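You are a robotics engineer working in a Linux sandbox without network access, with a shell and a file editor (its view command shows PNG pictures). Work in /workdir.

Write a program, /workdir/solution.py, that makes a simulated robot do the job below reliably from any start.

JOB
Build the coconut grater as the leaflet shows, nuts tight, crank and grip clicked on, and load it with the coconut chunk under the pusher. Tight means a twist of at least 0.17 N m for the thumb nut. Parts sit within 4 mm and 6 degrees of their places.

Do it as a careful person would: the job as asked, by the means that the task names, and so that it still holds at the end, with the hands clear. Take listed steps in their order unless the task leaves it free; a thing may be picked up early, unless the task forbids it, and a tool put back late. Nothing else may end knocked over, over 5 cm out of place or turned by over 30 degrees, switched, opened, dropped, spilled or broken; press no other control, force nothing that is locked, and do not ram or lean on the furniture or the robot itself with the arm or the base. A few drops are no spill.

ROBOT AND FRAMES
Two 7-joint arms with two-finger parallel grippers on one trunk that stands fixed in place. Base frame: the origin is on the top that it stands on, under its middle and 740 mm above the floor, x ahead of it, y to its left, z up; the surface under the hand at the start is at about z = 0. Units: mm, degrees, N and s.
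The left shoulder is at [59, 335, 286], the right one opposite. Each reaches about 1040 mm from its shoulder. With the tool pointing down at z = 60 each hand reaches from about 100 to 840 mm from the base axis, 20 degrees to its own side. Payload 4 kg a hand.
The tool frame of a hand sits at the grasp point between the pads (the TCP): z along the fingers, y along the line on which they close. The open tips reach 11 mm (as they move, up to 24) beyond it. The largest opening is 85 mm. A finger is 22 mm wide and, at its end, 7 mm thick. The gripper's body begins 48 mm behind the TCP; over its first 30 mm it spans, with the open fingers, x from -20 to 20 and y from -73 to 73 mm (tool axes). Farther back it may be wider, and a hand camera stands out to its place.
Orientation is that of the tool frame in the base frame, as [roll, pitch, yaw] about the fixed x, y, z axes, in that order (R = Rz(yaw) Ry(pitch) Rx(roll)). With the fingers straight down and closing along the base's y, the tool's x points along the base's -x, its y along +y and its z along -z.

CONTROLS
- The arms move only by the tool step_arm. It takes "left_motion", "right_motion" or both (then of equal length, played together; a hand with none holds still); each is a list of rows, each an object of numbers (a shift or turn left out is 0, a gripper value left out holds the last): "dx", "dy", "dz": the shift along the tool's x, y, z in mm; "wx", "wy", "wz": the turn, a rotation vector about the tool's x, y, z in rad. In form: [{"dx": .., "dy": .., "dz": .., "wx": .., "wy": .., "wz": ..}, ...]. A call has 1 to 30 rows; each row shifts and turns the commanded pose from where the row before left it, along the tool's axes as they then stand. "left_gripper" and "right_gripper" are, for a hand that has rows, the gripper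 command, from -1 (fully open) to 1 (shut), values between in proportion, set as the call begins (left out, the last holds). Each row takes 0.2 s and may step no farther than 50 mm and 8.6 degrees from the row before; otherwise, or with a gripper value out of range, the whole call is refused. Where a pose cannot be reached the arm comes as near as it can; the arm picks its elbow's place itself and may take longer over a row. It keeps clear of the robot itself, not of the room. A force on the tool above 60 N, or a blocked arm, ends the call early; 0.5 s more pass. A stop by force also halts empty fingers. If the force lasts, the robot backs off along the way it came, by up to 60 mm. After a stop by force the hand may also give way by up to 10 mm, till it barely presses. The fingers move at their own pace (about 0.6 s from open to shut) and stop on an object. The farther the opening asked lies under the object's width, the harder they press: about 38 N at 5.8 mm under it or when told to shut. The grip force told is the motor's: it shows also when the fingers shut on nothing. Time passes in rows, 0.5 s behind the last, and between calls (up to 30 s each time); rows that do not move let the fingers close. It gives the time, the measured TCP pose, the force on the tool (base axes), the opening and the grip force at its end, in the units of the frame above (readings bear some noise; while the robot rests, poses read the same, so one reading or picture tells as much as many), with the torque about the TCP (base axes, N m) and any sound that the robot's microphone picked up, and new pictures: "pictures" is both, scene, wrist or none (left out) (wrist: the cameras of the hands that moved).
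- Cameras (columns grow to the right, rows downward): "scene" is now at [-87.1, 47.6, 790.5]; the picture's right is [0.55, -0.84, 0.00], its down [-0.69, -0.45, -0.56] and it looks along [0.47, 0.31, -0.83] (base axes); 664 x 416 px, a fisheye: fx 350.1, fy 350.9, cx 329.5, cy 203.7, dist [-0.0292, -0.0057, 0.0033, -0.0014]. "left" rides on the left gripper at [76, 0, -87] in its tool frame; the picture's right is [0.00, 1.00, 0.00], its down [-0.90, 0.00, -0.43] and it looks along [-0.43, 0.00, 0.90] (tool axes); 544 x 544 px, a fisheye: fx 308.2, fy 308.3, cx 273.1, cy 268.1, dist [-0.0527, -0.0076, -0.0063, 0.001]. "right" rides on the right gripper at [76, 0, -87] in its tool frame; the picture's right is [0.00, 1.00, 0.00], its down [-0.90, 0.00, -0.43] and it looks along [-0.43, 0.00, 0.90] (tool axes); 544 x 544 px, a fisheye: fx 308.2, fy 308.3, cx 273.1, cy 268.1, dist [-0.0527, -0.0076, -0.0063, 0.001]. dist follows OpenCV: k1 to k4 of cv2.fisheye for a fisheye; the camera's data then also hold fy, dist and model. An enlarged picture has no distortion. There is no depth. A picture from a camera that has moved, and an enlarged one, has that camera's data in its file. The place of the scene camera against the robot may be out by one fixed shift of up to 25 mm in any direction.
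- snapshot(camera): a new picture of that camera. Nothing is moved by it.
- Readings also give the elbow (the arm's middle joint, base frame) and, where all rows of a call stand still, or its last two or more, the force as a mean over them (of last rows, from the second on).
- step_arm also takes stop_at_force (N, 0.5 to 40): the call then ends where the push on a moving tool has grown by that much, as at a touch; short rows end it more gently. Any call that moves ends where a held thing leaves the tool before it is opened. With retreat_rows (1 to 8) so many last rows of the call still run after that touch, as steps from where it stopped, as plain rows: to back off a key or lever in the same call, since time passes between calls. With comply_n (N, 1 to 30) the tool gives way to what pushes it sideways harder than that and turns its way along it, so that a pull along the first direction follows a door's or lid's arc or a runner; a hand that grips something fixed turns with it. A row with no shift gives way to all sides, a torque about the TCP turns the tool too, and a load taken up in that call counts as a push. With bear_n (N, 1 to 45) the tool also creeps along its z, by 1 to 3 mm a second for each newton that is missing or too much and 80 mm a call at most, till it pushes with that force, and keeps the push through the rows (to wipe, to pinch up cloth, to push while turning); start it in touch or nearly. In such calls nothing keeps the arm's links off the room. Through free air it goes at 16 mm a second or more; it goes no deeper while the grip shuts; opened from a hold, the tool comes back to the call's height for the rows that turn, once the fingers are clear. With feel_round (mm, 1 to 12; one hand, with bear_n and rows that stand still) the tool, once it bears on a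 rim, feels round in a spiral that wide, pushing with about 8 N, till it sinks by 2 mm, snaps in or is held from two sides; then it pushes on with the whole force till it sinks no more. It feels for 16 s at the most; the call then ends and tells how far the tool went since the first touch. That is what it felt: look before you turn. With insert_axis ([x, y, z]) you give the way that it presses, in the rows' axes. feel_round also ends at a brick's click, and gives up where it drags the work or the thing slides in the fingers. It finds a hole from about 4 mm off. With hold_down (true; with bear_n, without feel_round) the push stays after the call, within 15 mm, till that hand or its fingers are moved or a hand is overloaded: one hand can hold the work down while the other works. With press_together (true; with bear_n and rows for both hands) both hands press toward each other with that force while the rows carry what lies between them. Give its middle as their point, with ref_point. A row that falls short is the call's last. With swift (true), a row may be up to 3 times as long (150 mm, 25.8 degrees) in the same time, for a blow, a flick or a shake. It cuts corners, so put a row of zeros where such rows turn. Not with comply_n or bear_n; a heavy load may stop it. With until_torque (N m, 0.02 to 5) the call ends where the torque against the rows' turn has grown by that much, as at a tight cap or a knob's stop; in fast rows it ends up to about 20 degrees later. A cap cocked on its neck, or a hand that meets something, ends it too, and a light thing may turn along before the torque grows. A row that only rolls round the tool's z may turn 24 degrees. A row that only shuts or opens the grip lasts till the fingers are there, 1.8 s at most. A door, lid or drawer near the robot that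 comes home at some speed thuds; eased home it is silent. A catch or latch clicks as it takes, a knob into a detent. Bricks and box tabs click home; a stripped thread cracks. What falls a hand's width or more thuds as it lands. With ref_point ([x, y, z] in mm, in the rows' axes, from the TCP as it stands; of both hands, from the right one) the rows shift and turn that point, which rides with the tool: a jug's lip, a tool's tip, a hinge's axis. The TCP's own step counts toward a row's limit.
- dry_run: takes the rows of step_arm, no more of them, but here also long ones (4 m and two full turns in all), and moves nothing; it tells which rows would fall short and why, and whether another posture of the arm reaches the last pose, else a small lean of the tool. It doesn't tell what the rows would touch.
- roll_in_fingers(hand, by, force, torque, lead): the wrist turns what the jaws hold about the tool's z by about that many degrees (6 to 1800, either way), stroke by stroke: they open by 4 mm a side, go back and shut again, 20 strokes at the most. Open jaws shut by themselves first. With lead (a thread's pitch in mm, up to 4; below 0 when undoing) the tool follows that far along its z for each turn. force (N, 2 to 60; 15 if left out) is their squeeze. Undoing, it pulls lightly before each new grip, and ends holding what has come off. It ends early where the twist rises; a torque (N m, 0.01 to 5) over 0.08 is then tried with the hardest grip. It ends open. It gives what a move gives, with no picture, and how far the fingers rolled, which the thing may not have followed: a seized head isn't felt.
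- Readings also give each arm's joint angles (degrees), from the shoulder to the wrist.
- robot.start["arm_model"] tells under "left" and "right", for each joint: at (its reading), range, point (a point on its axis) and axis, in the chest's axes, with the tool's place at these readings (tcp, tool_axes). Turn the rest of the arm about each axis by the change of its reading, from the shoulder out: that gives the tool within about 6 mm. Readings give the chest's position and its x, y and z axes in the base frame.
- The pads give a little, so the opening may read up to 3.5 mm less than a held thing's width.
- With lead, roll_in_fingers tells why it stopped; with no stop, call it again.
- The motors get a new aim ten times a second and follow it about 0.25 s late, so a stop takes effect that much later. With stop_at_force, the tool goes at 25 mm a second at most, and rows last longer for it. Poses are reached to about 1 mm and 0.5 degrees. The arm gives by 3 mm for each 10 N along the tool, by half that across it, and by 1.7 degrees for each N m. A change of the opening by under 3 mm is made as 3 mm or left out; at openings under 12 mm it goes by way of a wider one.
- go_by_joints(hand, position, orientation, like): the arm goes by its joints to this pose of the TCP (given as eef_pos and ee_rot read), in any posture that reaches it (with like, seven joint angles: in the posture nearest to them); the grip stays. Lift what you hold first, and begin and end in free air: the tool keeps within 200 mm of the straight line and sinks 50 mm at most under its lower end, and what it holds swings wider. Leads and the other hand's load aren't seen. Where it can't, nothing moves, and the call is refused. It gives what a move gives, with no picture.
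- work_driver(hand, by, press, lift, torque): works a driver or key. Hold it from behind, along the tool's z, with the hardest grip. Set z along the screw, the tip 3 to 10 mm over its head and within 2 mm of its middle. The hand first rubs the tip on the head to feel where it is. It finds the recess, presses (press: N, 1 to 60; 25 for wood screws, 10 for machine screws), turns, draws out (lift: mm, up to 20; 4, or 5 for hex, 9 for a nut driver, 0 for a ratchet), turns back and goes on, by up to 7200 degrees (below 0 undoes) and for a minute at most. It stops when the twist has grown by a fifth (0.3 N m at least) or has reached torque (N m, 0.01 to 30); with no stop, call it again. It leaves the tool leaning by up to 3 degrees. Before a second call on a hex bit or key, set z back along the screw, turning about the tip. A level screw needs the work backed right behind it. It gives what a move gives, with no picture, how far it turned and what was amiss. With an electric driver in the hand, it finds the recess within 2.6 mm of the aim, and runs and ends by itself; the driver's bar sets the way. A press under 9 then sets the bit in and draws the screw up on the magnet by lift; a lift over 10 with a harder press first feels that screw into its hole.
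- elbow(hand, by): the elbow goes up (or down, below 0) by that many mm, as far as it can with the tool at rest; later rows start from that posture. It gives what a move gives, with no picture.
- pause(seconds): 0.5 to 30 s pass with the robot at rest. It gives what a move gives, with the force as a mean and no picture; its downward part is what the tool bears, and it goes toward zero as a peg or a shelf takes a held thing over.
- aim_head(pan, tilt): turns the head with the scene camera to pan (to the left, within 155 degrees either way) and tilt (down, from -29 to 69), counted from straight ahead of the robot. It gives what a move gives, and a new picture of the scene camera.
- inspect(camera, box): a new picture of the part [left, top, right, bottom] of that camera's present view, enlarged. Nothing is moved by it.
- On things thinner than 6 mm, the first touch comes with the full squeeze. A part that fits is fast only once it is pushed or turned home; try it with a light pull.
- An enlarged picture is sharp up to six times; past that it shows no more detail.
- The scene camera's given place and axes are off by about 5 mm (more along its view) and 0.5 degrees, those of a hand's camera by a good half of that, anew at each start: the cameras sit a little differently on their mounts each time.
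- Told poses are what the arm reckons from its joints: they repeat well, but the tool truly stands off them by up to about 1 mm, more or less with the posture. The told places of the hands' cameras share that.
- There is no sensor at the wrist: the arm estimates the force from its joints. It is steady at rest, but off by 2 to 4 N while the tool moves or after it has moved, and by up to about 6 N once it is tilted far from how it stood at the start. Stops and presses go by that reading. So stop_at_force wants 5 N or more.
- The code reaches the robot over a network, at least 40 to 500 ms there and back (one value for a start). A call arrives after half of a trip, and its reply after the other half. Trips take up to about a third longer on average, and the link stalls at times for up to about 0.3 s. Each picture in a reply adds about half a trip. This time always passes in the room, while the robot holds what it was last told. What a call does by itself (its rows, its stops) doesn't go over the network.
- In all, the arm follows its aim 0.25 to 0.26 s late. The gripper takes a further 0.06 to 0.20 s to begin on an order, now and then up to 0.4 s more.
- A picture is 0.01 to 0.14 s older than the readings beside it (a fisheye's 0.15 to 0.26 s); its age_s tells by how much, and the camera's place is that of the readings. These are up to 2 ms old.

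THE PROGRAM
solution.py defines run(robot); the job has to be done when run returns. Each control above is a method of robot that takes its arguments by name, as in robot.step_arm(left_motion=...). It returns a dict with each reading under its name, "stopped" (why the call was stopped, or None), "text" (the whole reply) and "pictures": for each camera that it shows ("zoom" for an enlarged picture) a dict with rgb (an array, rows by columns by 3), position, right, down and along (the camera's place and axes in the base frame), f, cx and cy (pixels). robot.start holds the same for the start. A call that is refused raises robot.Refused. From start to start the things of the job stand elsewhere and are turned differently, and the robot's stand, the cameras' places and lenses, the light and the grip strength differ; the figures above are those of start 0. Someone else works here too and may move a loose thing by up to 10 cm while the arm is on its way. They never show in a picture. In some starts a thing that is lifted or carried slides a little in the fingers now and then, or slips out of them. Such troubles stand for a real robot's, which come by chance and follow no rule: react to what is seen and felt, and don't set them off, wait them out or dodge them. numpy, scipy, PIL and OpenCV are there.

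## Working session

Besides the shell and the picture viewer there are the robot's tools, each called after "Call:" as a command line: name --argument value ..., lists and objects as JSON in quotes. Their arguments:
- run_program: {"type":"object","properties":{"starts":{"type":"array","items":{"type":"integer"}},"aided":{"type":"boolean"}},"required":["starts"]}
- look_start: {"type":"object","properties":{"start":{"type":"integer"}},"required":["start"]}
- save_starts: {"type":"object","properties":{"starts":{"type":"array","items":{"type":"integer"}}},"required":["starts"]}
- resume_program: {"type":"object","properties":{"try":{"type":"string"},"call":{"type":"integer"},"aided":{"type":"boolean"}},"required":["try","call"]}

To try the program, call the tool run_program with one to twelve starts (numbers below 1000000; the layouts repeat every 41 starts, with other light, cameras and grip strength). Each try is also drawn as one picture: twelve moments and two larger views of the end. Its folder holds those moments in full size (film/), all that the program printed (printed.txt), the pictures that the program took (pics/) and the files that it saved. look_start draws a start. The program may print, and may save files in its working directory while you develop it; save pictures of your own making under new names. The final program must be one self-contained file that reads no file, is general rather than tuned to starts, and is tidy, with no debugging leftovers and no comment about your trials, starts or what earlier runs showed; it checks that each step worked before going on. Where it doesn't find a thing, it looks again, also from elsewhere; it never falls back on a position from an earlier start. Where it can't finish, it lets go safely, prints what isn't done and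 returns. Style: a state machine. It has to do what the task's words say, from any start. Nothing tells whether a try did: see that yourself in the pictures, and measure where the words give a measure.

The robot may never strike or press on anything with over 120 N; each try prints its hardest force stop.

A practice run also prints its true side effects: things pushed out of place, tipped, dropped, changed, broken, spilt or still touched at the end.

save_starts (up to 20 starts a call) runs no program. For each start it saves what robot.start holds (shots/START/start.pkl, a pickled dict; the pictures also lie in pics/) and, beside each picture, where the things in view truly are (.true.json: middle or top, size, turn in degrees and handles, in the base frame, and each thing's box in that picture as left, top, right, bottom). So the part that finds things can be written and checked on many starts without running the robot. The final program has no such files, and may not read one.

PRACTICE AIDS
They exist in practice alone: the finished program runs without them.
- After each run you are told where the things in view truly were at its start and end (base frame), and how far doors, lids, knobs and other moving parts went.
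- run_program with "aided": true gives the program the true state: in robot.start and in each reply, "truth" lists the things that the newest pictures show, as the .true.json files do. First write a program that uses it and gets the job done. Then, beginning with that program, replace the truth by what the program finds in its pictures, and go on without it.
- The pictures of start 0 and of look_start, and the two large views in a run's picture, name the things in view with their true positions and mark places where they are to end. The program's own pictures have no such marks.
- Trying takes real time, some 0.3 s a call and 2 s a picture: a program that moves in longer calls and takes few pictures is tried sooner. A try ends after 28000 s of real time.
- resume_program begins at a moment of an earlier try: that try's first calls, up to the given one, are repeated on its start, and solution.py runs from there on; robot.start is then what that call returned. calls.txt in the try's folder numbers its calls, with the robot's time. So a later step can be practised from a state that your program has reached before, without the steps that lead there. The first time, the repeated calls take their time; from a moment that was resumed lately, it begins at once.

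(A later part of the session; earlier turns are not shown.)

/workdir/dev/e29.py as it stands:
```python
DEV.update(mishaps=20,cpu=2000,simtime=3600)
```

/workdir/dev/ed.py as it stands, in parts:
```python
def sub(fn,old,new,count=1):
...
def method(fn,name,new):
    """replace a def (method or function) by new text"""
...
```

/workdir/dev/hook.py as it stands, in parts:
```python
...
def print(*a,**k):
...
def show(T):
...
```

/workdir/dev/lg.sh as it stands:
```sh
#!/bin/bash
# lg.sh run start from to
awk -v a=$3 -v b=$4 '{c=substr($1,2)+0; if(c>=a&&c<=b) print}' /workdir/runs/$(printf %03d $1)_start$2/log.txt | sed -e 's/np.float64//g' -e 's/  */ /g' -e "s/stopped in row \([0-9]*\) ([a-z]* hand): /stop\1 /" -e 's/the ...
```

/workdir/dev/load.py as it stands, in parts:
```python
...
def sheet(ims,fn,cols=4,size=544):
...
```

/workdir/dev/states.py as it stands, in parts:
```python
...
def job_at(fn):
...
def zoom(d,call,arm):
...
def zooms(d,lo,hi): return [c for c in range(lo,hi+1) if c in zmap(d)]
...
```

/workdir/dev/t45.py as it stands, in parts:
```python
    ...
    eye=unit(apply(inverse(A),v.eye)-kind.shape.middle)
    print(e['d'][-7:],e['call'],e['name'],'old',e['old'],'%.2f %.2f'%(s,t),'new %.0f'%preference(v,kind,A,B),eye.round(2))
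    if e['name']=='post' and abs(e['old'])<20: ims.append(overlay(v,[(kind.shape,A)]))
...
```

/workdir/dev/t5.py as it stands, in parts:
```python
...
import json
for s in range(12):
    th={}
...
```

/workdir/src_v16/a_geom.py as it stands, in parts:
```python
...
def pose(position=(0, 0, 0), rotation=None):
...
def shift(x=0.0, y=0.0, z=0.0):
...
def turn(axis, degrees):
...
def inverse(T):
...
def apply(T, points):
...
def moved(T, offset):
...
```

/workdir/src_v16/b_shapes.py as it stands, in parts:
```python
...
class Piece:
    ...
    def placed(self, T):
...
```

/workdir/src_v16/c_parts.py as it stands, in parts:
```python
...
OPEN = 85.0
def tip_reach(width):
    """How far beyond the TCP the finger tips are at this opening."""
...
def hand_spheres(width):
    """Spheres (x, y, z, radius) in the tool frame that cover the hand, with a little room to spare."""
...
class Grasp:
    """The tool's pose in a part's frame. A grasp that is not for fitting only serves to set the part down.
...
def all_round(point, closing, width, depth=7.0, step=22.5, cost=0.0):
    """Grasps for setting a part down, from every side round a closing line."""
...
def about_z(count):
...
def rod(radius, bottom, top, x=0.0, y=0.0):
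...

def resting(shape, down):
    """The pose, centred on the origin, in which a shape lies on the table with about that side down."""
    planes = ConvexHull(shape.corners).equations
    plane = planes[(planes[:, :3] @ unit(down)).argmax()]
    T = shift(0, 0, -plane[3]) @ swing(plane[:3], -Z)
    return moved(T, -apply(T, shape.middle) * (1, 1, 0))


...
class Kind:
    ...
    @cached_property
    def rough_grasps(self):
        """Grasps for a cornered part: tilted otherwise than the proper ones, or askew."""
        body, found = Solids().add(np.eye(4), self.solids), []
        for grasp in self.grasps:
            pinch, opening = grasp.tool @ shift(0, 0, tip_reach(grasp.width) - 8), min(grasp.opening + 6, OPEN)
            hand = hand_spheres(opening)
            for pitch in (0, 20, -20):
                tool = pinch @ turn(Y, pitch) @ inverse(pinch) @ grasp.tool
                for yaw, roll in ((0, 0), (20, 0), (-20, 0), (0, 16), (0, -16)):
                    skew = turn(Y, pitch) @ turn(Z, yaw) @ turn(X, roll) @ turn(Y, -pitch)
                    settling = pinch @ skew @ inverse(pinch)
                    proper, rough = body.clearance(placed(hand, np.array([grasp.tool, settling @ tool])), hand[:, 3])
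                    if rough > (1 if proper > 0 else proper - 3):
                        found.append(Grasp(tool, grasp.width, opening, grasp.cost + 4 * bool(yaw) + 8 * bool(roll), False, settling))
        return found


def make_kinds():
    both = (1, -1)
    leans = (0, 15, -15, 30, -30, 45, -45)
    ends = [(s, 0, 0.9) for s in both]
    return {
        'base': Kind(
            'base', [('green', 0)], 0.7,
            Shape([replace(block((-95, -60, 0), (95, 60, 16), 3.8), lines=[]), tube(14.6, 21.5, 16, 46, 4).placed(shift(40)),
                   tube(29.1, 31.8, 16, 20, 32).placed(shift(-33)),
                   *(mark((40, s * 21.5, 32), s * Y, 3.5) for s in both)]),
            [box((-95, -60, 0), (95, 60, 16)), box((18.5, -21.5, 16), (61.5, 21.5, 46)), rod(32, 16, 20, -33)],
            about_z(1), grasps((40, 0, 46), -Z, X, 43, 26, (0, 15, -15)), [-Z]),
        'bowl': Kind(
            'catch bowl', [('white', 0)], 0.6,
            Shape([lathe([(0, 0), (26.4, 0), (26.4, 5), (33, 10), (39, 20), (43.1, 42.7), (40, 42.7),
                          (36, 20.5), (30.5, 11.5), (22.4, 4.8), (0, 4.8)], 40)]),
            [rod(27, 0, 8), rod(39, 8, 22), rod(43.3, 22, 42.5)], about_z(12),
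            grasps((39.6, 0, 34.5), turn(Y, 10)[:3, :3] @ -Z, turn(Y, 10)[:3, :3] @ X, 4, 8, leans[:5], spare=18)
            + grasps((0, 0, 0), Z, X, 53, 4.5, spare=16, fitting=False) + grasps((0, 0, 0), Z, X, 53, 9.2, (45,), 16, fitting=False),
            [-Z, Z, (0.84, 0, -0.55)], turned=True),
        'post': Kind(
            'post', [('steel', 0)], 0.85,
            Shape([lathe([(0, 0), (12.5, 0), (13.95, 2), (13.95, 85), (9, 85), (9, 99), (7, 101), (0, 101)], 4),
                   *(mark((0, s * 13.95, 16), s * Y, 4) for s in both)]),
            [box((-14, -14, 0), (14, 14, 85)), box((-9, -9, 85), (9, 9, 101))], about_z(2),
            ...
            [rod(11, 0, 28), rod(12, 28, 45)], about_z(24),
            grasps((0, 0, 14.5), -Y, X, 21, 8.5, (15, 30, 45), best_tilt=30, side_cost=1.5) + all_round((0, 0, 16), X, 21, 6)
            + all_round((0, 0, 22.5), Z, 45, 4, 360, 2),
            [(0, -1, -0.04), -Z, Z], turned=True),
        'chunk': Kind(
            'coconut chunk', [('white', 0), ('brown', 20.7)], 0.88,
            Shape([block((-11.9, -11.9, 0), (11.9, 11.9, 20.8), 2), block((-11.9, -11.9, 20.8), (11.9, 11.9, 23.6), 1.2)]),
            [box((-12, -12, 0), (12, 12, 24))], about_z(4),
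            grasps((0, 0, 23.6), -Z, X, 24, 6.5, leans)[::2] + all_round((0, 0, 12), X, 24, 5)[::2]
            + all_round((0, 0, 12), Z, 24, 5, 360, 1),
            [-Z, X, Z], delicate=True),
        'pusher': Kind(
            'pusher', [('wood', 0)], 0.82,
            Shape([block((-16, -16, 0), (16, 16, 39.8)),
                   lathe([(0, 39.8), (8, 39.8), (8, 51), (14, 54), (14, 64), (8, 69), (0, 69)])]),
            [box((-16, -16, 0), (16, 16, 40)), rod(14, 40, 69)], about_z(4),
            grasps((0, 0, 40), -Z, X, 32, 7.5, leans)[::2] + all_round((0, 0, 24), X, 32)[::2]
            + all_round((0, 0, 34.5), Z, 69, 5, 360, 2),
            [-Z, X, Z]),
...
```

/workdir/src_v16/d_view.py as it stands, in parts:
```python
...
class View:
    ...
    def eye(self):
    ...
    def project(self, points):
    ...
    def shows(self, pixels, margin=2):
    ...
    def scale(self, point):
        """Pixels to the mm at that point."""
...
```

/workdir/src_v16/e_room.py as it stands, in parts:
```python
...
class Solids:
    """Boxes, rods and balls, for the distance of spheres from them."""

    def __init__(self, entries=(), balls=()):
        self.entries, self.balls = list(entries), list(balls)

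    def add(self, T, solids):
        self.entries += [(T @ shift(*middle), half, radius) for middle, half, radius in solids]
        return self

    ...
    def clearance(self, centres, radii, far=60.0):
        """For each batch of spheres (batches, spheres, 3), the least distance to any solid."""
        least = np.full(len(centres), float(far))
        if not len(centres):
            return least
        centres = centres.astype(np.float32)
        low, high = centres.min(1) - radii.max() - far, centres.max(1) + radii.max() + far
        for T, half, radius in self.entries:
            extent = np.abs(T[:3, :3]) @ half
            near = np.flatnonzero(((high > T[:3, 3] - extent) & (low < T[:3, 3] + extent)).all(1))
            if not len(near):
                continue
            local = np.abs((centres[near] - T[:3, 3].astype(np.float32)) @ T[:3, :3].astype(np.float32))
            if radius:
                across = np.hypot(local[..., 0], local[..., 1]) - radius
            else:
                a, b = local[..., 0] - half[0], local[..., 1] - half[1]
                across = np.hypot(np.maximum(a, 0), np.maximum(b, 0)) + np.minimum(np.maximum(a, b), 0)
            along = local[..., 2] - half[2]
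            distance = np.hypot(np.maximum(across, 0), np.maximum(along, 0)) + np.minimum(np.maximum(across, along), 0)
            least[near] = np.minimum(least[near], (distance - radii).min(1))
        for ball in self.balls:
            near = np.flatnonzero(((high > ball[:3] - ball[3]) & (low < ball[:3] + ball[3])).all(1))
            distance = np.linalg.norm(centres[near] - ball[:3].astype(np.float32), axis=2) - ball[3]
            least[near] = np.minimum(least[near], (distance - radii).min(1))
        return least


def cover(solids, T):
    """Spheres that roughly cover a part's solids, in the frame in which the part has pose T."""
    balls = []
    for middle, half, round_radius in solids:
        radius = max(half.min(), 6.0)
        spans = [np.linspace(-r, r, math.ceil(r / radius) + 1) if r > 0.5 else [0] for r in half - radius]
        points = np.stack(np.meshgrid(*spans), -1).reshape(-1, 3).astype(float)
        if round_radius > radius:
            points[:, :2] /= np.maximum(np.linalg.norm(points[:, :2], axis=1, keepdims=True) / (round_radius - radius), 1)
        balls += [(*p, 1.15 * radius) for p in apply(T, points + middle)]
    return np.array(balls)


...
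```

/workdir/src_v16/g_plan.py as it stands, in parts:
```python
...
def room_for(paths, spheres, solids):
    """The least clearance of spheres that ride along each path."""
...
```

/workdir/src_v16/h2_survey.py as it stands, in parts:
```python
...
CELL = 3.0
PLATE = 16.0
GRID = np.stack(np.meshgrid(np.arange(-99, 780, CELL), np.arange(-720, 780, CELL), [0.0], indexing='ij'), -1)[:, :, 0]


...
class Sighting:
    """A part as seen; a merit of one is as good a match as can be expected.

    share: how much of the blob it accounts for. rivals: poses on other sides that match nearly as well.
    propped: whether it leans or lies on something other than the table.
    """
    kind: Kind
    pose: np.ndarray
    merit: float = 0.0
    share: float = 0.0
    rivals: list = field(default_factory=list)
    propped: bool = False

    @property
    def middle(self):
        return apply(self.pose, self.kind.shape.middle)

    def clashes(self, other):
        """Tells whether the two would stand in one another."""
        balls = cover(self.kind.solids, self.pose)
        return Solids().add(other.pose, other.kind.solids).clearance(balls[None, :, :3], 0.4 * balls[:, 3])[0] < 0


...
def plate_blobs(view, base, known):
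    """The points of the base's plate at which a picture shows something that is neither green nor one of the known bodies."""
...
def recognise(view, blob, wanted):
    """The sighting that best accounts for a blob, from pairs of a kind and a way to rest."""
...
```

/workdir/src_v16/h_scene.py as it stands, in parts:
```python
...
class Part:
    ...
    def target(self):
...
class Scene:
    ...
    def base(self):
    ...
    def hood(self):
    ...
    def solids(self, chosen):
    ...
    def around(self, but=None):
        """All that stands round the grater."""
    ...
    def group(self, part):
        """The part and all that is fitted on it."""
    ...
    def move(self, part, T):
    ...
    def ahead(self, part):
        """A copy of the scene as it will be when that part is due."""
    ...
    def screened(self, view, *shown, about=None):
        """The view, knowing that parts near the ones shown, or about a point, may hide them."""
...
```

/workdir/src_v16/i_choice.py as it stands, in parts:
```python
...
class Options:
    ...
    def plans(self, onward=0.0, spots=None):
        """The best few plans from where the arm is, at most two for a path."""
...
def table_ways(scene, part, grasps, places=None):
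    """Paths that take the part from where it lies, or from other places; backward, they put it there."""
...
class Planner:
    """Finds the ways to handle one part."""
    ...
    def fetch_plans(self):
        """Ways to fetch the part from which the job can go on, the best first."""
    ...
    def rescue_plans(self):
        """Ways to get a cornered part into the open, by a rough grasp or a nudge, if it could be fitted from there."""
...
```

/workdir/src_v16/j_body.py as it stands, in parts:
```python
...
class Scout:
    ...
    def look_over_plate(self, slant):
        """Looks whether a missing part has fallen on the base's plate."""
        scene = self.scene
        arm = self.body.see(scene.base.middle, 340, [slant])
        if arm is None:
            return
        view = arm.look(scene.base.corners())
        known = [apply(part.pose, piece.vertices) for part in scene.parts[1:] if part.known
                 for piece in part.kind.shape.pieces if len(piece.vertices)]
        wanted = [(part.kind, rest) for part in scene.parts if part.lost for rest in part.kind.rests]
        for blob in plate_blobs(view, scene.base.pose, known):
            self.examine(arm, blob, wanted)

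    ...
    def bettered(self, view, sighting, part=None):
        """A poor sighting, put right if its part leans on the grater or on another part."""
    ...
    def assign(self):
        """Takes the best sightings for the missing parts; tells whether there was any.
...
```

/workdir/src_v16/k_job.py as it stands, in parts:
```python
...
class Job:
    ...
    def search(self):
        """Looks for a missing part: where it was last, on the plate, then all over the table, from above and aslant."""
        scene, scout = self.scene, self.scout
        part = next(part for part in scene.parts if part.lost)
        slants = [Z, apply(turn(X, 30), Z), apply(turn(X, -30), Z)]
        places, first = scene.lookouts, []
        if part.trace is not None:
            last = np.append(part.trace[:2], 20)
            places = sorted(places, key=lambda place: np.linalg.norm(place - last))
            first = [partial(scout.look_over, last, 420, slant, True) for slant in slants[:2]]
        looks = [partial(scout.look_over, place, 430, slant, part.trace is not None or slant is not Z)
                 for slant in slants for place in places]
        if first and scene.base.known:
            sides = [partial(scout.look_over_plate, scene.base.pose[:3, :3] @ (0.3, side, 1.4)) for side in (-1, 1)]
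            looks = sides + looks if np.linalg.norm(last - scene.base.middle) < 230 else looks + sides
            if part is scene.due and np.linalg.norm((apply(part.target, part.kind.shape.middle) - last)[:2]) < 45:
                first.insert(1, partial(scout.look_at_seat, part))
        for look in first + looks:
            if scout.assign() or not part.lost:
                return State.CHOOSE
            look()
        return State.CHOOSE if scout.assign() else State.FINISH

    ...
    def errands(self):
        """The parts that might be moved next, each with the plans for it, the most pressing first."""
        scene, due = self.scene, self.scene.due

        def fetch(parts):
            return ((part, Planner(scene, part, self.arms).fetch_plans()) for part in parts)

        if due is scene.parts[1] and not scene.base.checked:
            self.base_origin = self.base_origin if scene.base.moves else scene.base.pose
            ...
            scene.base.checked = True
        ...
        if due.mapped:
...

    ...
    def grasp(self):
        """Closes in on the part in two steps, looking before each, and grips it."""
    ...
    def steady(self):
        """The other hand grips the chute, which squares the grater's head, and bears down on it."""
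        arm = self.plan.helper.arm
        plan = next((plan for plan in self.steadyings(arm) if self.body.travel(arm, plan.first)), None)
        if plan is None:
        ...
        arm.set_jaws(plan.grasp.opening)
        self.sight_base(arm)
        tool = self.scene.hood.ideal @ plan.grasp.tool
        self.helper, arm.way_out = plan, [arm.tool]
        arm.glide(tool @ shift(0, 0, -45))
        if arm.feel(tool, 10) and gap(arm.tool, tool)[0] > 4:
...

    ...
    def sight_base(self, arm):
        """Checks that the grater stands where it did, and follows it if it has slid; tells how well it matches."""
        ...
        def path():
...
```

```bash
cd /workdir && cat > dev/t79.py <<'EOF'
import glob,re,sys,numpy as np
rows={'crank':[],'crank grip':[]}
for d in sorted(sum([glob.glob(f'/workdir/runs/{r}_start*') for r in sys.argv[1:]],[])):
    L=open(d+'/log.txt').read().split('\n'); bz=0; seen=set()
    for i,l in enumerate(L):
        m=re.search(r'locate base (\S+) .*err\[(.*?)\]',l)
        if m: bz=float(m.group(2).split()[2])
        m=re.search(r'\] INSERT (crank grip|crank) *$',l)
        if m and m.group(1) not in seen:
            seen.add(m.group(1))
            lags=[re.search(r'lag \[(.*?)\] (\S+)',x) for x in L[i+1:i+4]]; lags=[x for x in lags if x]
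            if len(lags)<2: continue
            miss=any('short of' in x for x in L[i+1:i+6])
            F=[re.search(r' F \[(.*?)\]',x) for x in L[i+1:i+5]]; F=[x for x in F if x]
            z0,z1=[float(x.group(1).split()[2]) for x in lags[:2]]
            rows[m.group(1)].append((bz,z1,float(F[0].group(1).split(',')[2]),miss))
for k,v in rows.items():
    v=np.array(sorted(v),float); print(k); print(' '.join('%.1f:%.1f/%.0f%s'%(a,b,c,'X' if m else '') for a,b,c,m in v))
    ok=v[v[:,3]==0]; print('lag fit',np.polyfit(ok[:,0],ok[:,1],1).round(2),'force fit',np.polyfit(ok[:,0],ok[:,2],1).round(2))
EOF
python3 dev/t79.py 052 056 058; for a in "104 118 127" "112 151 160" "104 286 295" "106 150 162" "109 256 266"; do set -- $a; echo "== $1"; dev/lg.sh 58 $1 $2 $3 125 | grep -v "go \|RECOVER\|CHOOSE"; done
```

```text
crank
-1.3:0.5/-1 -1.1:0.1/-0 -1.1:0.4/0 -1.0:0.1/1 -0.9:0.1/0 -0.9:0.4/-1 -0.9:1.1/-1 -0.9:1.1/1 -0.8:0.3/1 -0.8:0.8/1 -0.7:0.1/-0 -0.7:0.1/0 -0.7:0.3/1 -0.7:0.4/-0 -0.7:0.6/-2 -0.7:0.7/3 -0.6:-0.3/2 -0.6:-0.2/0 -0.6:-0.1/-1 -0.6:0.3/-1 -0.6:0.5/-0 -0.6:0.6/-0 -0.5:0.3/1 -0.5:0.5/-2X -0.4:0.0/0 -0.4:-0.0/1 -0.4:0.5/2 -0.3:-0.2/-0 -0.2:-0.0/-2 -0.2:0.3/1 -0.2:0.8/1 0.1:0.8/-1
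lag fit [-0.13  0.25] force fit [-0.03  0.12]
crank grip
-1.9:-1.3/1X -1.8:0.0/1 -1.6:0.8/0 -1.5:0.7/1X -1.4:0.9/1 -1.3:-0.5/0 -1.3:0.6/1 -1.3:0.9/1 -1.2:-0.7/2 -1.2:0.4/-0 -1.2:1.6/3 -1.1:-0.9/2X -1.1:0.6/1 -1.0:-0.2/-0 -1.0:0.3/1 -1.0:0.8/7 -0.9:-0.3/3 -0.9:0.9/2 -0.9:1.3/4 -0.8:-0.8/-3 -0.8:0.8/3 -0.7:0.0/-1 -0.7:1.0/-1 -0.7:1.1/2 -0.6:-0.3/2 -0.6:0.5/1 -0.5:-1.0/-1 -0.5:0.1/-1 -0.5:0.3/2 -0.5:0.6/1 -0.5:0.7/3 -0.2:0.7/-0
lag fit [-0.13  0.26] force fit [-0.41  0.8 ]
== 104
[118 304s] locate post 0.95 d[-0.3 -0.1 0.2] r[0.1 0.7 0.1] err[ 0.6 -0.1 1.5] y94.0 t1 #57
[119 307s] ALIGN post left 0.3 [0.01, -0.01, -1.0]
[120 307s] locate post 0.98 d[0.6 0.4 0.3] r[-0.2 -0. 0. ] err[0.3 0.1 1. ] y74.0 t0 #58
[121 307s] locate base 0.97 d[ 0.5 0.8 -0.2] r[-0. 0. 0.2] err[ 0.7 1. -0.4] y-105.0 t0 #59
[122 307s] locate base 0.96 d[ 0.2 -0. -0. ] r[ 0.1 -0. 0. ] err[ 0.8 0.9 -0.4] y-105.0 t0 #60
[122 307s] INSERT post 
[123 310s] lag [0.4 0.4 0. ] 0.8 0.1 deg
[124 310s] locate base 0.83 d[-0. 0.9 0.4] r[-0. -0. 0.1] err[ 0.8 1.8 -0. ] y-105.0 t0 #61
[125 313s] lag [ 0.3 -0.1 -0. ] -33.6 0.3 deg
[125 313s] step left 18 {'t_force': 8} [427.8, 153.3, 132.0] F [0.2, -1.2, -1.2] w 28.1 43.0 ['stop6 force
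[125 313s] !! insert: the post stopped 30 mm short of its seat
[126 314s] step left 2 {'t_force': 25} [428.0, 153.1, 140.8] F [-0.1, -1.0, -2.3] w 28.1 42.7 
[127 318s] step left 14 {'t_force': 25} [432.4, 172.0, 205.7] F [0.5, -1.7, -2.4] w 28.1 42.9 
[127 318s] CARRY post 
== 112
[151 378s] locate post 0.95 d[-0.1 0. -0.2] r[ 0. -1. 0.] err[-0.6 -1. 0.3] y-90.0 t1 #63
[152 381s] ALIGN post left 0.4 [-0.02, -0.01, -1.0]
[153 381s] locate post 0.97 d[ 0.3 -0.2 0. ] r[-0.2 0. 0.2] err[-0.1 -0.8 0.1] y-68.0 t0 #64
[154 381s] locate base 0.98 d[ 1. -0.8 -0.2] r[ 0. -0. -0.] err[-0.1 -1. -0.4] y112.0 t0 #65
[155 381s] locate base 0.96 d[ 0. -0. -0.1] r[ 0. 0. -0.] err[-0.1 -1.1 -0.5] y112.0 t0 #66
[155 381s] INSERT post 
[156 385s] lag [ 1. -1.2 0. ] 0.4 0.3 deg
[157 385s] locate base 0.95 d[-0.1 0. 0.2] r[ 0. 0. -0.] err[-0.2 -1. -0.4] y112.0 t0 #67
[158 387s] lag [ 1.3 -0.8 -0. ] -33.4 0.3 deg
[158 387s] step left 18 {'t_force': 8} [442.9, 187.9, 132.1] F [0.9, 1.5, -0.6] w 28.0 29.2 ['stop7 force
[158 387s] !! insert: the post stopped 29 mm short of its seat
[159 388s] step left 2 {'t_force': 25} [441.7, 188.9, 140.9] F [0.4, -1.2, -0.6] w 28.0 29.6 
[160 392s] step left 14 {'t_force': 25} [435.0, 207.5, 205.8] F [1.1, 1.7, -2.1] w 28.0 30.2 
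[160 392s] CARRY post 
== 104
[286 608s] locate hood 0.85 d[0.7 0.5 0.2] r[ 0.1 -0.6 -0.1] err[-0.5 0.2 0.6] y94.0 t0 #117
[288 618s] ALIGN feed hood left 1.9 [0.49, -0.13, -0.86]
[289 618s] locate hood 0.91 d[ 1.2 -0.1 0.1] r[-0. -0.5 -0.1] err[ 0.3 -0.1 0.4] y-104.0 t1 #118
[290 618s] locate base 0.86 d[ 1.6 3.2 -0. ] r[-0. 0. -0.3] err[ 1.2 -0.2 -0. ] y-105.0 t0 #119
[291 618s] locate group 0.70 d[ 0.2 -0.2 0.1] r[0.4 0.6 0.6] #120
[291 618s] locate group 0.74 d[-0.3 0.2 0.2] r[-0.9 -0.1 -0.3] #121
[291 618s] locate cradle 0.76 d[-0.4 0.4 -0. ] r[-0.1 -0.1 0.3] err[ 0.9 0. -0.1] y-105.0 t0 #122
[291 618s] INSERT feed hood 
[292 622s] lag [ 0.4 -0.3 -0. ] -0.1 0.3 deg
[293 624s] lag [ 0.2 -0.1 -0. ] -24.0 0.3 deg
[293 624s] step left 16 {'t_force': 8} [421.8, 154.8, 244.1] F [-0.4, -2.1, -1.5] w 40.7 42.5 ['stop8 force
[293 624s] !! insert: the feed hood stopped 20 mm short of its seat
[294 625s] step left 3 {'t_force': 25} [422.2, 154.8, 259.6] F [0.3, -1.8, -0.9] w 40.7 42.4 
[295 629s] step left 14 {'t_force': 25} [408.0, 159.2, 324.6] F [1.5, -1.7, -2.1] w 40.7 42.4 
[295 629s] CARRY feed hood 
== 106
[154 328s] ALIGN lock pin right 15.1 [0.71, 0.03, -0.7]
[155 328s] locate pin 0.96 d[ 0.4 1.2 -0.4] r[-0.1 -0.4 0. ] err[ 0.8 1.5 -1. ] y-89.0 t1 #67
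[155 328s] locate pinPEG 0.00 d[ 0. -0. 0.] r[-0. 0. -0.] err[ 0.8 1.5 -1. ] y-89.0 t1 #68
[156 328s] locate base 0.57 d[ 0.1 1.3 -0.1] r[ 0. -0. 0.5] err[1.8 1.5 0.5] y-88.0 t0 #69
[157 328s] locate base 0.59 d[0.3 0.1 0.1] r[ 0. -0. -0.] err[2.1 1.5 0.6] y-88.0 t0 #70
[157 328s] INSERT lock pin 
[158 330s] lag [ 0. -0.3 -0.4] -0.1 0.4 deg
[159 330s] locate base 0.59 d[-2.9 -0.7 -1.2] r[-0. -0. 0.2] err[-0.8 0.8 -0.7] y-88.0 t0 #71
[160 333s] lag [ 0. -0.5 0.2] -51.5 0.5 deg
[160 333s] step right 24 {'t_force': 8} [241.9, 151.5, 47.9] F [-1.2, 2.4, -1.8] w 18.0 41.1 ['stop8 force
[160 333s] !! insert: the lock pin stopped 48 mm short of its seat
[161 334s] step right 2 {'t_force': 25} [234.1, 153.0, 49.4] F [1.0, 3.7, -2.1] w 18.0 41.1 
[162 337s] step right 14 {'t_force': 25} [203.0, 151.5, 108.1] F [0.2, 1.5, -2.5] w 18.0 41.2 
[162 337s] CARRY lock pin 
== 109
[256 481s] ALIGN thumb nut left 0.5 [-0.02, 0.0, -1.0]
[257 481s] locate nut 0.96 d[-0.3 -0.3 -0.3] r[-0.1 -0.1 0. ] err[-0.1 -0. -1.3] y83.0 t1 #123
[258 481s] locate base 0.97 d[ 2.6 -0.3 0.2] r[ 0. -0. 0.1] err[ 1. 0.5 -0.4] y-88.0 t0 #124
[260 482s] locate group 0.67 d[-0.3 -0.1 -0. ] r[ 0.2 0.1 -0.4] #125
[260 482s] locate group 0.72 d[0.2 0.2 0.2] r[ 0.1 -0.4 0.7] #126
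[260 482s] locate cradle 0.86 d[0.2 0.4 0. ] r[-0.1 0. -0. ] err[ 0.6 0.4 -0.4] y-88.0 t0 #127
[261 482s] locate cradlePEG 0.97 d[-0.1 0.3 0. ] r[0. 0. 0.] err[ 0.5 0.6 -0.3] y-88.0 t0 #128
[262 485s] INSERT thumb nut 
[263 487s] lag [-0.1 -0. -0. ] -0.2 0.4 deg
[264 490s] lag [-0.4 -0.9 -0. ] -12.3 0.4 deg
[264 490s] step left 15 {'t_force': 8} [316.6, 258.1, 201.3] F [-0.5, -1.1, 1.0] w 24.5 39.9 ['stop9 force
[264 490s] !! insert: the thumb nut stopped 8 mm short of its seat
[265 491s] step left 3 {'t_force': 25} [317.3, 259.2, 215.5] F [-1.1, -1.0, 0.8] w 24.5 39.6 
[266 494s] step left 14 {'t_force': 25} [301.2, 249.5, 279.4] F [1.0, 0.3, -0.1] w 24.5 39.2 
[266 494s] CARRY thumb nut 
```

```bash
cd /workdir && python3 - <<'EOF'
exec(open('/workdir/dev/ed.py').read())
sub('k_job.py',"""        arm = self.plan.helper.arm
        plan = next(""","""        arm, base = self.plan.helper.arm, self.scene.base
        plan = next(""")
sub('k_job.py',"""        self.sight_base(arm)
        tool = self.scene.hood.ideal @ plan.grasp.tool
""","""        self.sight_base(arm)
        self.scene.move(base, moved(base.pose, -base.pose[2, 3] * Z))
        tool = self.scene.hood.ideal @ plan.grasp.tool
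""")
EOF
cat > dev/t80.py <<'EOF'
exec(open('/workdir/dev/states.py').read())
d='/workdir/runs/058_start104'; job=job_at(d+'/state_0665_SEARCH.pkl')
ims=[]
for c in zooms(d,665,812):
    l=[x for x in open(d+'/calls.txt') if x.split()[0]==str(c)][0]
    arm=job.arms['right' in l]; v=zoom(d,c,arm); p=v.project(np.array([450,225,32.]))
    if v.shows(p,20) and v.scale(np.array([450,225,32.]))>1.5: ims.append(v.rgb); print(c,v.eye.round())
sheet(ims[:6],'/workdir/pics/a.jpg',3,400)
EOF
OMP_NUM_THREADS=1 python3 dev/t80.py
```

```text
669 [426. 148. 476.]
686 [270. 191. 318.]
687 [270. 191. 318.]
690 [586. 103. 315.]
741 [172. -60. 392.]
```

View /workdir/pics/a.jpg

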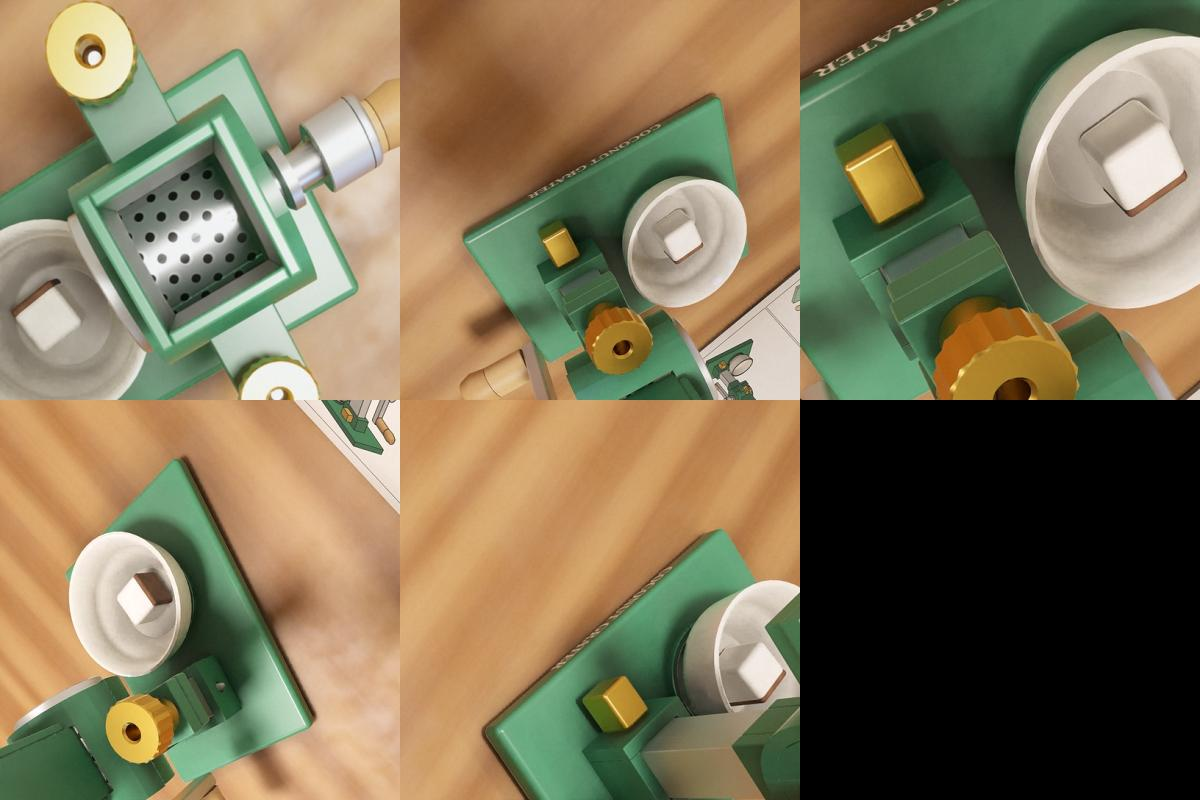

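```bash
cd /workdir && python3 - <<'EOF'
exec(open('/workdir/dev/ed.py').read())
sub('c_parts.py',"""def resting(shape, down):""","""def pipe(inner, outer, bottom, top):
    return *rod(outer, bottom, top)[:2], inner


def resting(shape, down):""")
sub('c_parts.py',"[rod(27, 0, 8), rod(39, 8, 22), rod(43.3, 22, 42.5)], about_z(12),",
 "[rod(27, 0, 4.8), pipe(26, 33, 4.8, 11), pipe(32, 39, 11, 22), pipe(37.5, 43.3, 22, 42.5)], about_z(12),")
sub('e_room.py','"""Boxes, rods and balls, for','"""Boxes, rods, pipes and balls, for')
sub('e_room.py',"""                across = np.hypot(local[..., 0], local[..., 1]) - radius
""","""                out = np.hypot(local[..., 0], local[..., 1])
                across = out - radius if radius == half[0] else np.maximum(out - half[0], radius - out)
""")
sub('e_room.py',"""        if round_radius > radius:
            points[:, :2] /= np.maximum(np.linalg.norm(points[:, :2], axis=1, keepdims=True) / (round_radius - radius), 1)
""","""        if rounded and half[0] > radius:
            points[:, :2] /= np.maximum(np.linalg.norm(points[:, :2], axis=1, keepdims=True) / (half[0] - radius), 1)
""")
sub('e_room.py',"for middle, half, round_radius in solids:","for middle, half, rounded in solids:")
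sub('h2_survey.py',"PLATE = 16.0\n","PLATE = 16.0\nBOWL_FLOOR = np.array([(x, y, 4.8) for x in range(-27, 28, 3) for y in range(-27, 28, 3) if math.hypot(x, y) < 28])\n")
sub('h_scene.py',"""    @property
    def hood(self):""","""    @property
    def bowl(self):
        return self.parts[1]

    @property
    def hood(self):""")
sub('k_job.py',"if due is scene.parts[1] and","if due is scene.bowl and")
sub('j_body.py','''has fallen on the base's plate."""''','''has fallen on the base's plate or into the bowl."""''')
sub('j_body.py',"""        for blob in plate_blobs(view, scene.base.pose, known):
""","""        for blob in plate_blobs(view, scene.base.pose, known) + [apply(scene.bowl.target, BOWL_FLOOR)] * scene.bowl.fitted:
""")
sub('k_job.py',"""            sides = [partial(scout.look_over_plate, scene.base.pose[:3, :3] @ (0.3, side, 1.4)) for side in (-1, 1)]
""","""            sides = [partial(scout.look_over_plate, scene.base.pose[:3, :3] @ slant)
                     for slant in ((0.3, -1, 1.4), (0.3, 1, 1.4), (-0.4, 0, 1.4))]
""")
EOF
cat > dev/t81.py <<'EOF'
exec(open('/workdir/dev/states.py').read())
d='/workdir/runs/058_start104'; job=job_at(d+'/state_0665_SEARCH.pkl'); sc=job.scene
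print('cover',len(cover(sc.bowl.kind.solids,np.eye(4))),'rough',len(sc.bowl.kind.rough_grasps))
blob=apply(sc.bowl.target,BOWL_FLOOR); part=sc.parts[-2]
for c in (669,686,690,741):
    l=[x for x in open(d+'/calls.txt') if x.split()[0]==str(c)][0]
    arm=job.arms['right' in l]; v=zoom(d,c,arm)
    s=recognise(v,blob,[(part.kind,r) for r in part.kind.rests])
    s2=job.scout.bettered(sc.screened(v,about=s.middle),s)
    print(c,'%.2f %.2f'%(s.merit,s2.merit),show(s2.pose),s2.middle,s2.propped,len(s2.rivals),s2.clashes(sc.bowl))
    if c==690: best=s2
job.scout.sightings=[best]; print(job.scout.assign(),part.doubtful)
t=time.time(); P=Planner(sc,part,job.arms); plans=P.fetch_plans(); print(time.time()-t,[(p.arm.side,round(p.price,1),p.path[1][:3,2].round(2).tolist()) for p in plans[:4]])
# other poses in the bowl
rng=np.random.default_rng(1)
for k in (-2,7,-3,3,-1):
    p=sc.parts[k]; s2=sc.ahead(sc.base)
    for j,q in enumerate(s2.parts):
        if j>=sc.parts.index(p) and q.fitted: q.fitted=False; q.pose=None
    q=s2.parts[k]; res=[]
    for n in range(6):
        q.pose=sc.bowl.target@shift(*rng.uniform(-5,5,2),4.8)@turn(Z,rng.uniform(0,360))@q.kind.rests[n%min(len(q.kind.rests),3) if k in(-2,7) else (1 if k==-1 else 0)]; q.lost=False
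        P=Planner(s2,q,job.arms); a=P.fetch_plans(); b=a or P.rescue_plans()
        res.append(('%.0f'%a[0].price if a else 'r%.0f'%b[0].price if b else '-'))
    print(q.kind.label,res)
EOF
OMP_NUM_THREADS=1 python3 dev/t81.py
```

```text
cover 135 rough 166
669 0.93 0.93 [438.5 228.   32.5] rpy[ 8.4 90.   0. ] [450.15 226.28  32.46] False 1 False
686 0.89 0.89 [440.2 225.5  32.5] rpy[ 5.5 90.   0. ] [451.98 224.41  32.5 ] False 2 False
690 0.78 0.94 [435.1 225.8  26.3] rpy[134.5  88.7 126.4] [446.77 224.09  26.07] True 0 True
741 0.58 1.03 [451.3 227.4  38.4] rpy[178.1  -2.4  81.1] [451.75 227.78  26.66] True 0 True
True True
0.04111981391906738 []
coconut chunk ['5', '-', '-', '7', '-', '-']
thumb nut ['23', 'r14', '-', '-', 'r17', '-']
crank grip ['-', '-', '-', '-', '-', '-']
lock pin ['-', '-', '-', '-', '-', '-']
pusher ['-', '-', '-', '-', '-', '-']<sys>:0: UserWarning: Gimbal lock detected. Setting third angle to zero since it is not possible to uniquely determine all angles.
```

```bash
cd /workdir && python3 - <<'EOF'
exec(open('/workdir/dev/ed.py').read())
sub('c_parts.py',"rod(32, 16, 20, -33)]","rod(32, 8, 20, -33)]")
sub('c_parts.py',"+ all_round((0, 0, 12), Z, 24, 5, 360, 1),\n            [-Z, X, Z], delicate","+ all_round((0, 0, 12), Z, 24, 5, cost=1)[:8],\n            [-Z, X, Z], delicate")
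EOF
cat >> dev/t81.py <<'EOF'
q=sc.parts[-2]; q.pose=rpy((438.5,227,32.5),(8,90,0))
for name,gs in (('proper',q.kind.grasps),('rough',q.kind.rough_grasps)):
    w=table_ways(sc,q,gs); best=[]
    for k in np.unique(w.grasp):
        g=gs[k]; P=w.paths[w.grasp==k]; h=hand_spheres(g.opening)
        a=room_for(P,h,sc.solids(lambda p:p is sc.bowl)); b=room_for(P,h,sc.solids(lambda p:p.fitted and p is not sc.bowl)); c=room_for(P,h,sc.around(q))
        best+=[(round(min(x,y,z),1),round(x,1),round(y,1),round(z,1),g.opening,T[1][:3,2].round(2).tolist()) for x,y,z,T in zip(a,b,c,P)]
    print(name,*sorted(best,reverse=True)[:4],sep='\n')
EOF
OMP_NUM_THREADS=1 python3 dev/t81.py 2>&1 | sed 's/np.float64//g'
```

```text
<sys>:0: UserWarning: Gimbal lock detected. Setting third angle to zero since it is not possible to uniquely determine all angles.
cover 135 rough 166
669 0.93 0.93 [438.5 228.   32.5] rpy[ 8.4 90.   0. ] [450.15 226.28  32.46] False 1 False
686 0.89 0.89 [440.2 225.5  32.5] rpy[ 5.5 90.   0. ] [451.98 224.41  32.5 ] False 2 False
690 0.78 0.78 [438.  222.3  32.4] rpy[ 6.2 90.   0. ] [449.69 221.    32.39] False 1 False
741 0.58 0.93 [444.7 220.3  47. ] rpy[177.5  -0.5  80.7] [445.19 220.33  35.25] True 0 False
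True True
0.06226181983947754 []
coconut chunk ['5', '-', '-', '7', '-', '-']
thumb nut ['-', '-', '-', '-', '-', '-']
crank grip ['-', '-', '-', '-', '-', '-']
lock pin ['-', '-', '-', '-', '-', '-']
pusher ['-', '-', '-', '-', '-', '-']
proper
((-3.9), (-3.9), (6.4), (25.0), 38.0, [-0.05, -0.38, -0.92])
((-9.4), (-9.4), (4.1), (25.0), 38.0, [-0.1, -0.7, -0.71])
((-9.4), (-9.4), (4.1), (25.0), 38.0, [-0.1, -0.7, -0.71])
((-9.5), (-4.8), (-9.5), (25.0), 38.0, [-0.38, 0.05, -0.92])
rough
((-3.8), (-3.8), (-1.9), (25.0), 44.0, [-0.38, 0.05, -0.92])
((-4.1), (-2.9), (-4.1), (25.0), 44.0, [-0.34, 0.05, -0.94])
((-4.3), (-4.3), (7.6), (25.0), 44.0, [-0.05, -0.34, -0.94])
((-4.7), (-4.7), (7.1), (25.0), 44.0, [-0.05, -0.38, -0.92])
```

```bash
cd /workdir && python3 - <<'EOF'
exec(open('/workdir/dev/ed.py').read())
sub('c_parts.py',"""+ all_round((0, 0, 12), X, 24, 5)[::2]
            + all_round((0, 0, 12), Z, 24, 5, cost=1)[:8],""","""+ all_round((0, 0, 12), X, 24, -3)[::2]
            + all_round((0, 0, 12), Z, 24, -3, cost=1)[:8],""")
s=open('/workdir/dev/t81.py').read()
s=s.replace("if j>=sc.parts.index(p) and q.fitted:","if j>=sc.parts.index(p):").replace("for k in (-2,7,-3,3,-1):","for k in (-2,7,-3):").replace("range(6):","range(12):")
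open('/workdir/dev/t81.py','w').write(s)
EOF
OMP_NUM_THREADS=1 python3 dev/t81.py 2>&1 | sed 's/np.float64//g' | tail -15
```

```text
True True
0.09862709045410156 []
coconut chunk ['5', '11', '27', '7', '-', '-', '7', '-', '22', '-', '-', '25']
thumb nut ['14', 'r11', '-', '10', 'r11', '-', '-', 'r5', '-', '10', 'r8', '-']
crank grip ['-', '-', '-', '-', '-', '-', '-', '-', '-', '-', '-', '-']
proper
((-2.0), (-2.0), (13.8), (25.0), 38.0, [-0.05, -0.38, -0.92])
((-6.6), (-2.0), (-6.6), (25.0), 38.0, [-0.05, -0.38, -0.92])
((-7.0), (-2.6), (-7.0), (25.0), 38.0, [-0.38, 0.05, -0.92])
((-7.0), (-2.6), (-7.0), (25.0), 38.0, [-0.38, 0.05, -0.92])
rough
((-2.0), (-2.0), (12.7), (25.0), 44.0, [-0.05, -0.34, -0.94])
((-2.5), (-2.5), (15.6), (25.0), 44.0, [-0.05, -0.34, -0.94])
((-3.1), (-3.1), (1.1), (25.0), 44.0, [-0.38, 0.05, -0.92])
((-4.0), (-1.3), (-4.0), (25.0), 44.0, [-0.34, 0.05, -0.94])
```

```bash
cd /workdir && python3 - <<'EOF'
exec(open('/workdir/dev/ed.py').read())
method('c_parts.py','rough_grasps','''
    def rough_grasps(self):
        """Grasps for a cornered part: tilted otherwise than the proper ones, askew, or with the fingers barely open."""
        body, found = Solids().add(np.eye(4), self.solids), []
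        for grasp in self.grasps:
            pinch = grasp.tool @ shift(0, 0, tip_reach(grasp.width) - 8)
            for yaw, roll, wider, cost in ((0, 0, 6, 0), (0, 0, -6, 3), (20, 0, 6, 4), (-20, 0, 6, 4), (0, 16, 6, 8), (0, -16, 6, 8)):
                opening = min(grasp.opening + wider, OPEN)
                hand = hand_spheres(opening)
                for pitch in (0, 20, -20):
                    tool = pinch @ turn(Y, pitch) @ inverse(pinch) @ grasp.tool
                    skew = turn(Y, pitch) @ turn(Z, yaw) @ turn(X, roll) @ turn(Y, -pitch)
                    settling = pinch @ skew @ inverse(pinch)
                    proper, rough = body.clearance(placed(hand, np.array([grasp.tool, settling @ tool])), hand[:, 3])
                    if rough > (1 if proper > 0 else proper - 3):
                        found.append(Grasp(tool, grasp.width, opening, grasp.cost + cost, False, settling))
        return found
''')
sub('c_parts.py',"pipe(32, 39, 11, 22), pipe(37.5, 43.3, 22, 42.5)], about_z(12),","pipe(32, 39, 11, 22), pipe(37, 42, 22, 31),\n             pipe(38.5, 43.3, 31, 42.5)], about_z(12),")
EOF
OMP_NUM_THREADS=1 python3 dev/t81.py 2>&1 | sed 's/np.float64//g' | tail -20
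```

```text
cover 223 rough 216
669 0.93 0.93 [438.5 228.   32.5] rpy[ 8.4 90.   0. ] [450.15 226.28  32.46] False 1 False
686 0.89 0.89 [440.2 225.5  32.5] rpy[ 5.5 90.   0. ] [451.98 224.41  32.5 ] False 2 False
690 0.78 0.78 [438.  222.3  32.4] rpy[ 6.2 90.   0. ] [449.69 221.    32.39] False 1 False
741 0.58 0.93 [444.7 220.3  47. ] rpy[177.5  -0.5  80.7] [445.19 220.33  35.25] True 0 False
True True
1.7650253772735596 [('left', (18.4), [-0.04, -0.38, -0.92]), ('left', (18.5), [-0.04, -0.38, -0.92]), ('left', (84.6), [-0.04, -0.38, -0.92]), ('left', (84.8), [-0.04, -0.38, -0.92])]
coconut chunk ['5', '11', '25', '5', 'r4', 'r4', '5', '20', '22', '7', '18', '24']
thumb nut ['12', 'r3', '-', '10', 'r3', '-', '14', 'r3', '-', '10', 'r3', '-']
crank grip ['-', '-', '-', '-', '-', '-', '-', '-', '-', '-', '-', '-']
proper
((-1.0), (-1.0), (13.8), (25.0), 38.0, [-0.05, -0.38, -0.92])
((-6.6), (-1.0), (-6.6), (25.0), 38.0, [-0.05, -0.38, -0.92])
((-7.0), (-1.7), (-7.0), (25.0), 38.0, [-0.38, 0.05, -0.92])
((-7.0), (-1.7), (-7.0), (25.0), 38.0, [-0.38, 0.05, -0.92])
rough
((3.7), (3.7), (14.3), (25.0), 32.0, [-0.05, -0.34, -0.94])
((1.7), (1.7), (13.2), (25.0), 32.0, [-0.05, -0.38, -0.92])
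((-1.0), (-1.0), (12.7), (25.0), 44.0, [-0.05, -0.34, -0.94])
((-1.5), (-1.5), (10.6), (25.0), 32.0, [-0.06, -0.42, -0.91])
```

```bash
cd /workdir && python3 dev/build.py dev e29.py 58:104:665:SEARCH
```

```text
/workdir/runs/058_start104/state_0665_SEARCH.pkl
3282 lines
```

Call:
resume_program --try "058_start104" --call 665 --aided true

```text
start 104: the program ran to its end; ended at 1667 s after 125 calls; force stops 0; side effects: none; picture: runs/059_start104/film.png
truly, at the start (base frame, mm): green grater base middle [438.0, 191.0, 23.0], turned -105.0 degrees; white catch bowl middle [453.0, 472.0, 21.0], turned 97.0 degrees; square post middle [471.0, 382.0, 51.0], turned 94.0 degrees; lock pin middle [75.0, 101.0, 9.0], turned 34.0 degrees; drum cradle middle [240.0, 286.0, 35.0], turned -88.0 degrees; grater drum middle [354.0, 0.0, 46.0], turned -135.0 degrees; feed hood middle [284.0, 428.0, 39.0], turned 94.0 degrees; coconut chunk middle [524.0, 385.0, 12.0], turned -178.0 degrees; wooden pusher middle [416.0, -78.0, 35.0], turned 90.0 degrees; thumb nut middle [323.0, 169.0, 12.0], turned 108.0 degrees; thumb nut middle [428.0, -8.0, 12.0], turned 4.0 degrees; grater crank middle [252.0, 178.0, 11.0], turned 93.0 degrees; crank grip middle [176.0, 175.0, 11.0], turned 32.0 degrees; rusty cone middle [450.0, -170.0, 26.0], turned -90.0 degrees; brass top nut middle [380.0, -170.0, 11.0], turned -90.0 degrees; scrap tin middle [260.0, -205.0, 11.0], turned -90.0 degrees
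truly, at the end (base frame, mm): green grater base middle [438.0, 191.0, 23.0], turned -105.0 degrees; white catch bowl middle [448.0, 224.0, 37.0], turned 107.0 degrees; square post middle [428.0, 152.0, 67.0], turned 75.0 degrees; lock pin middle [418.0, 154.0, 32.0], turned -105.0 degrees; drum cradle middle [428.0, 153.0, 136.0], turned -105.0 degrees; grater drum middle [425.0, 139.0, 150.0], turned 165.0 degrees; feed hood middle [428.0, 152.0, 190.0], turned -105.0 degrees; wooden pusher middle [426.0, 152.0, 233.0], turned 165.0 degrees; thumb nut middle [374.0, 167.0, 171.0], turned 105.0 degrees; thumb nut middle [482.0, 138.0, 171.0], turned 87.0 degrees; grater crank middle [411.0, 93.0, 117.0], turned 160.0 degrees; crank grip middle [406.0, 78.0, 82.0], turned -15.0 degrees
[701] grasp: the coconut chunk or something beside it met the fingers
[789] The grater is built and loaded.
drops 0
```

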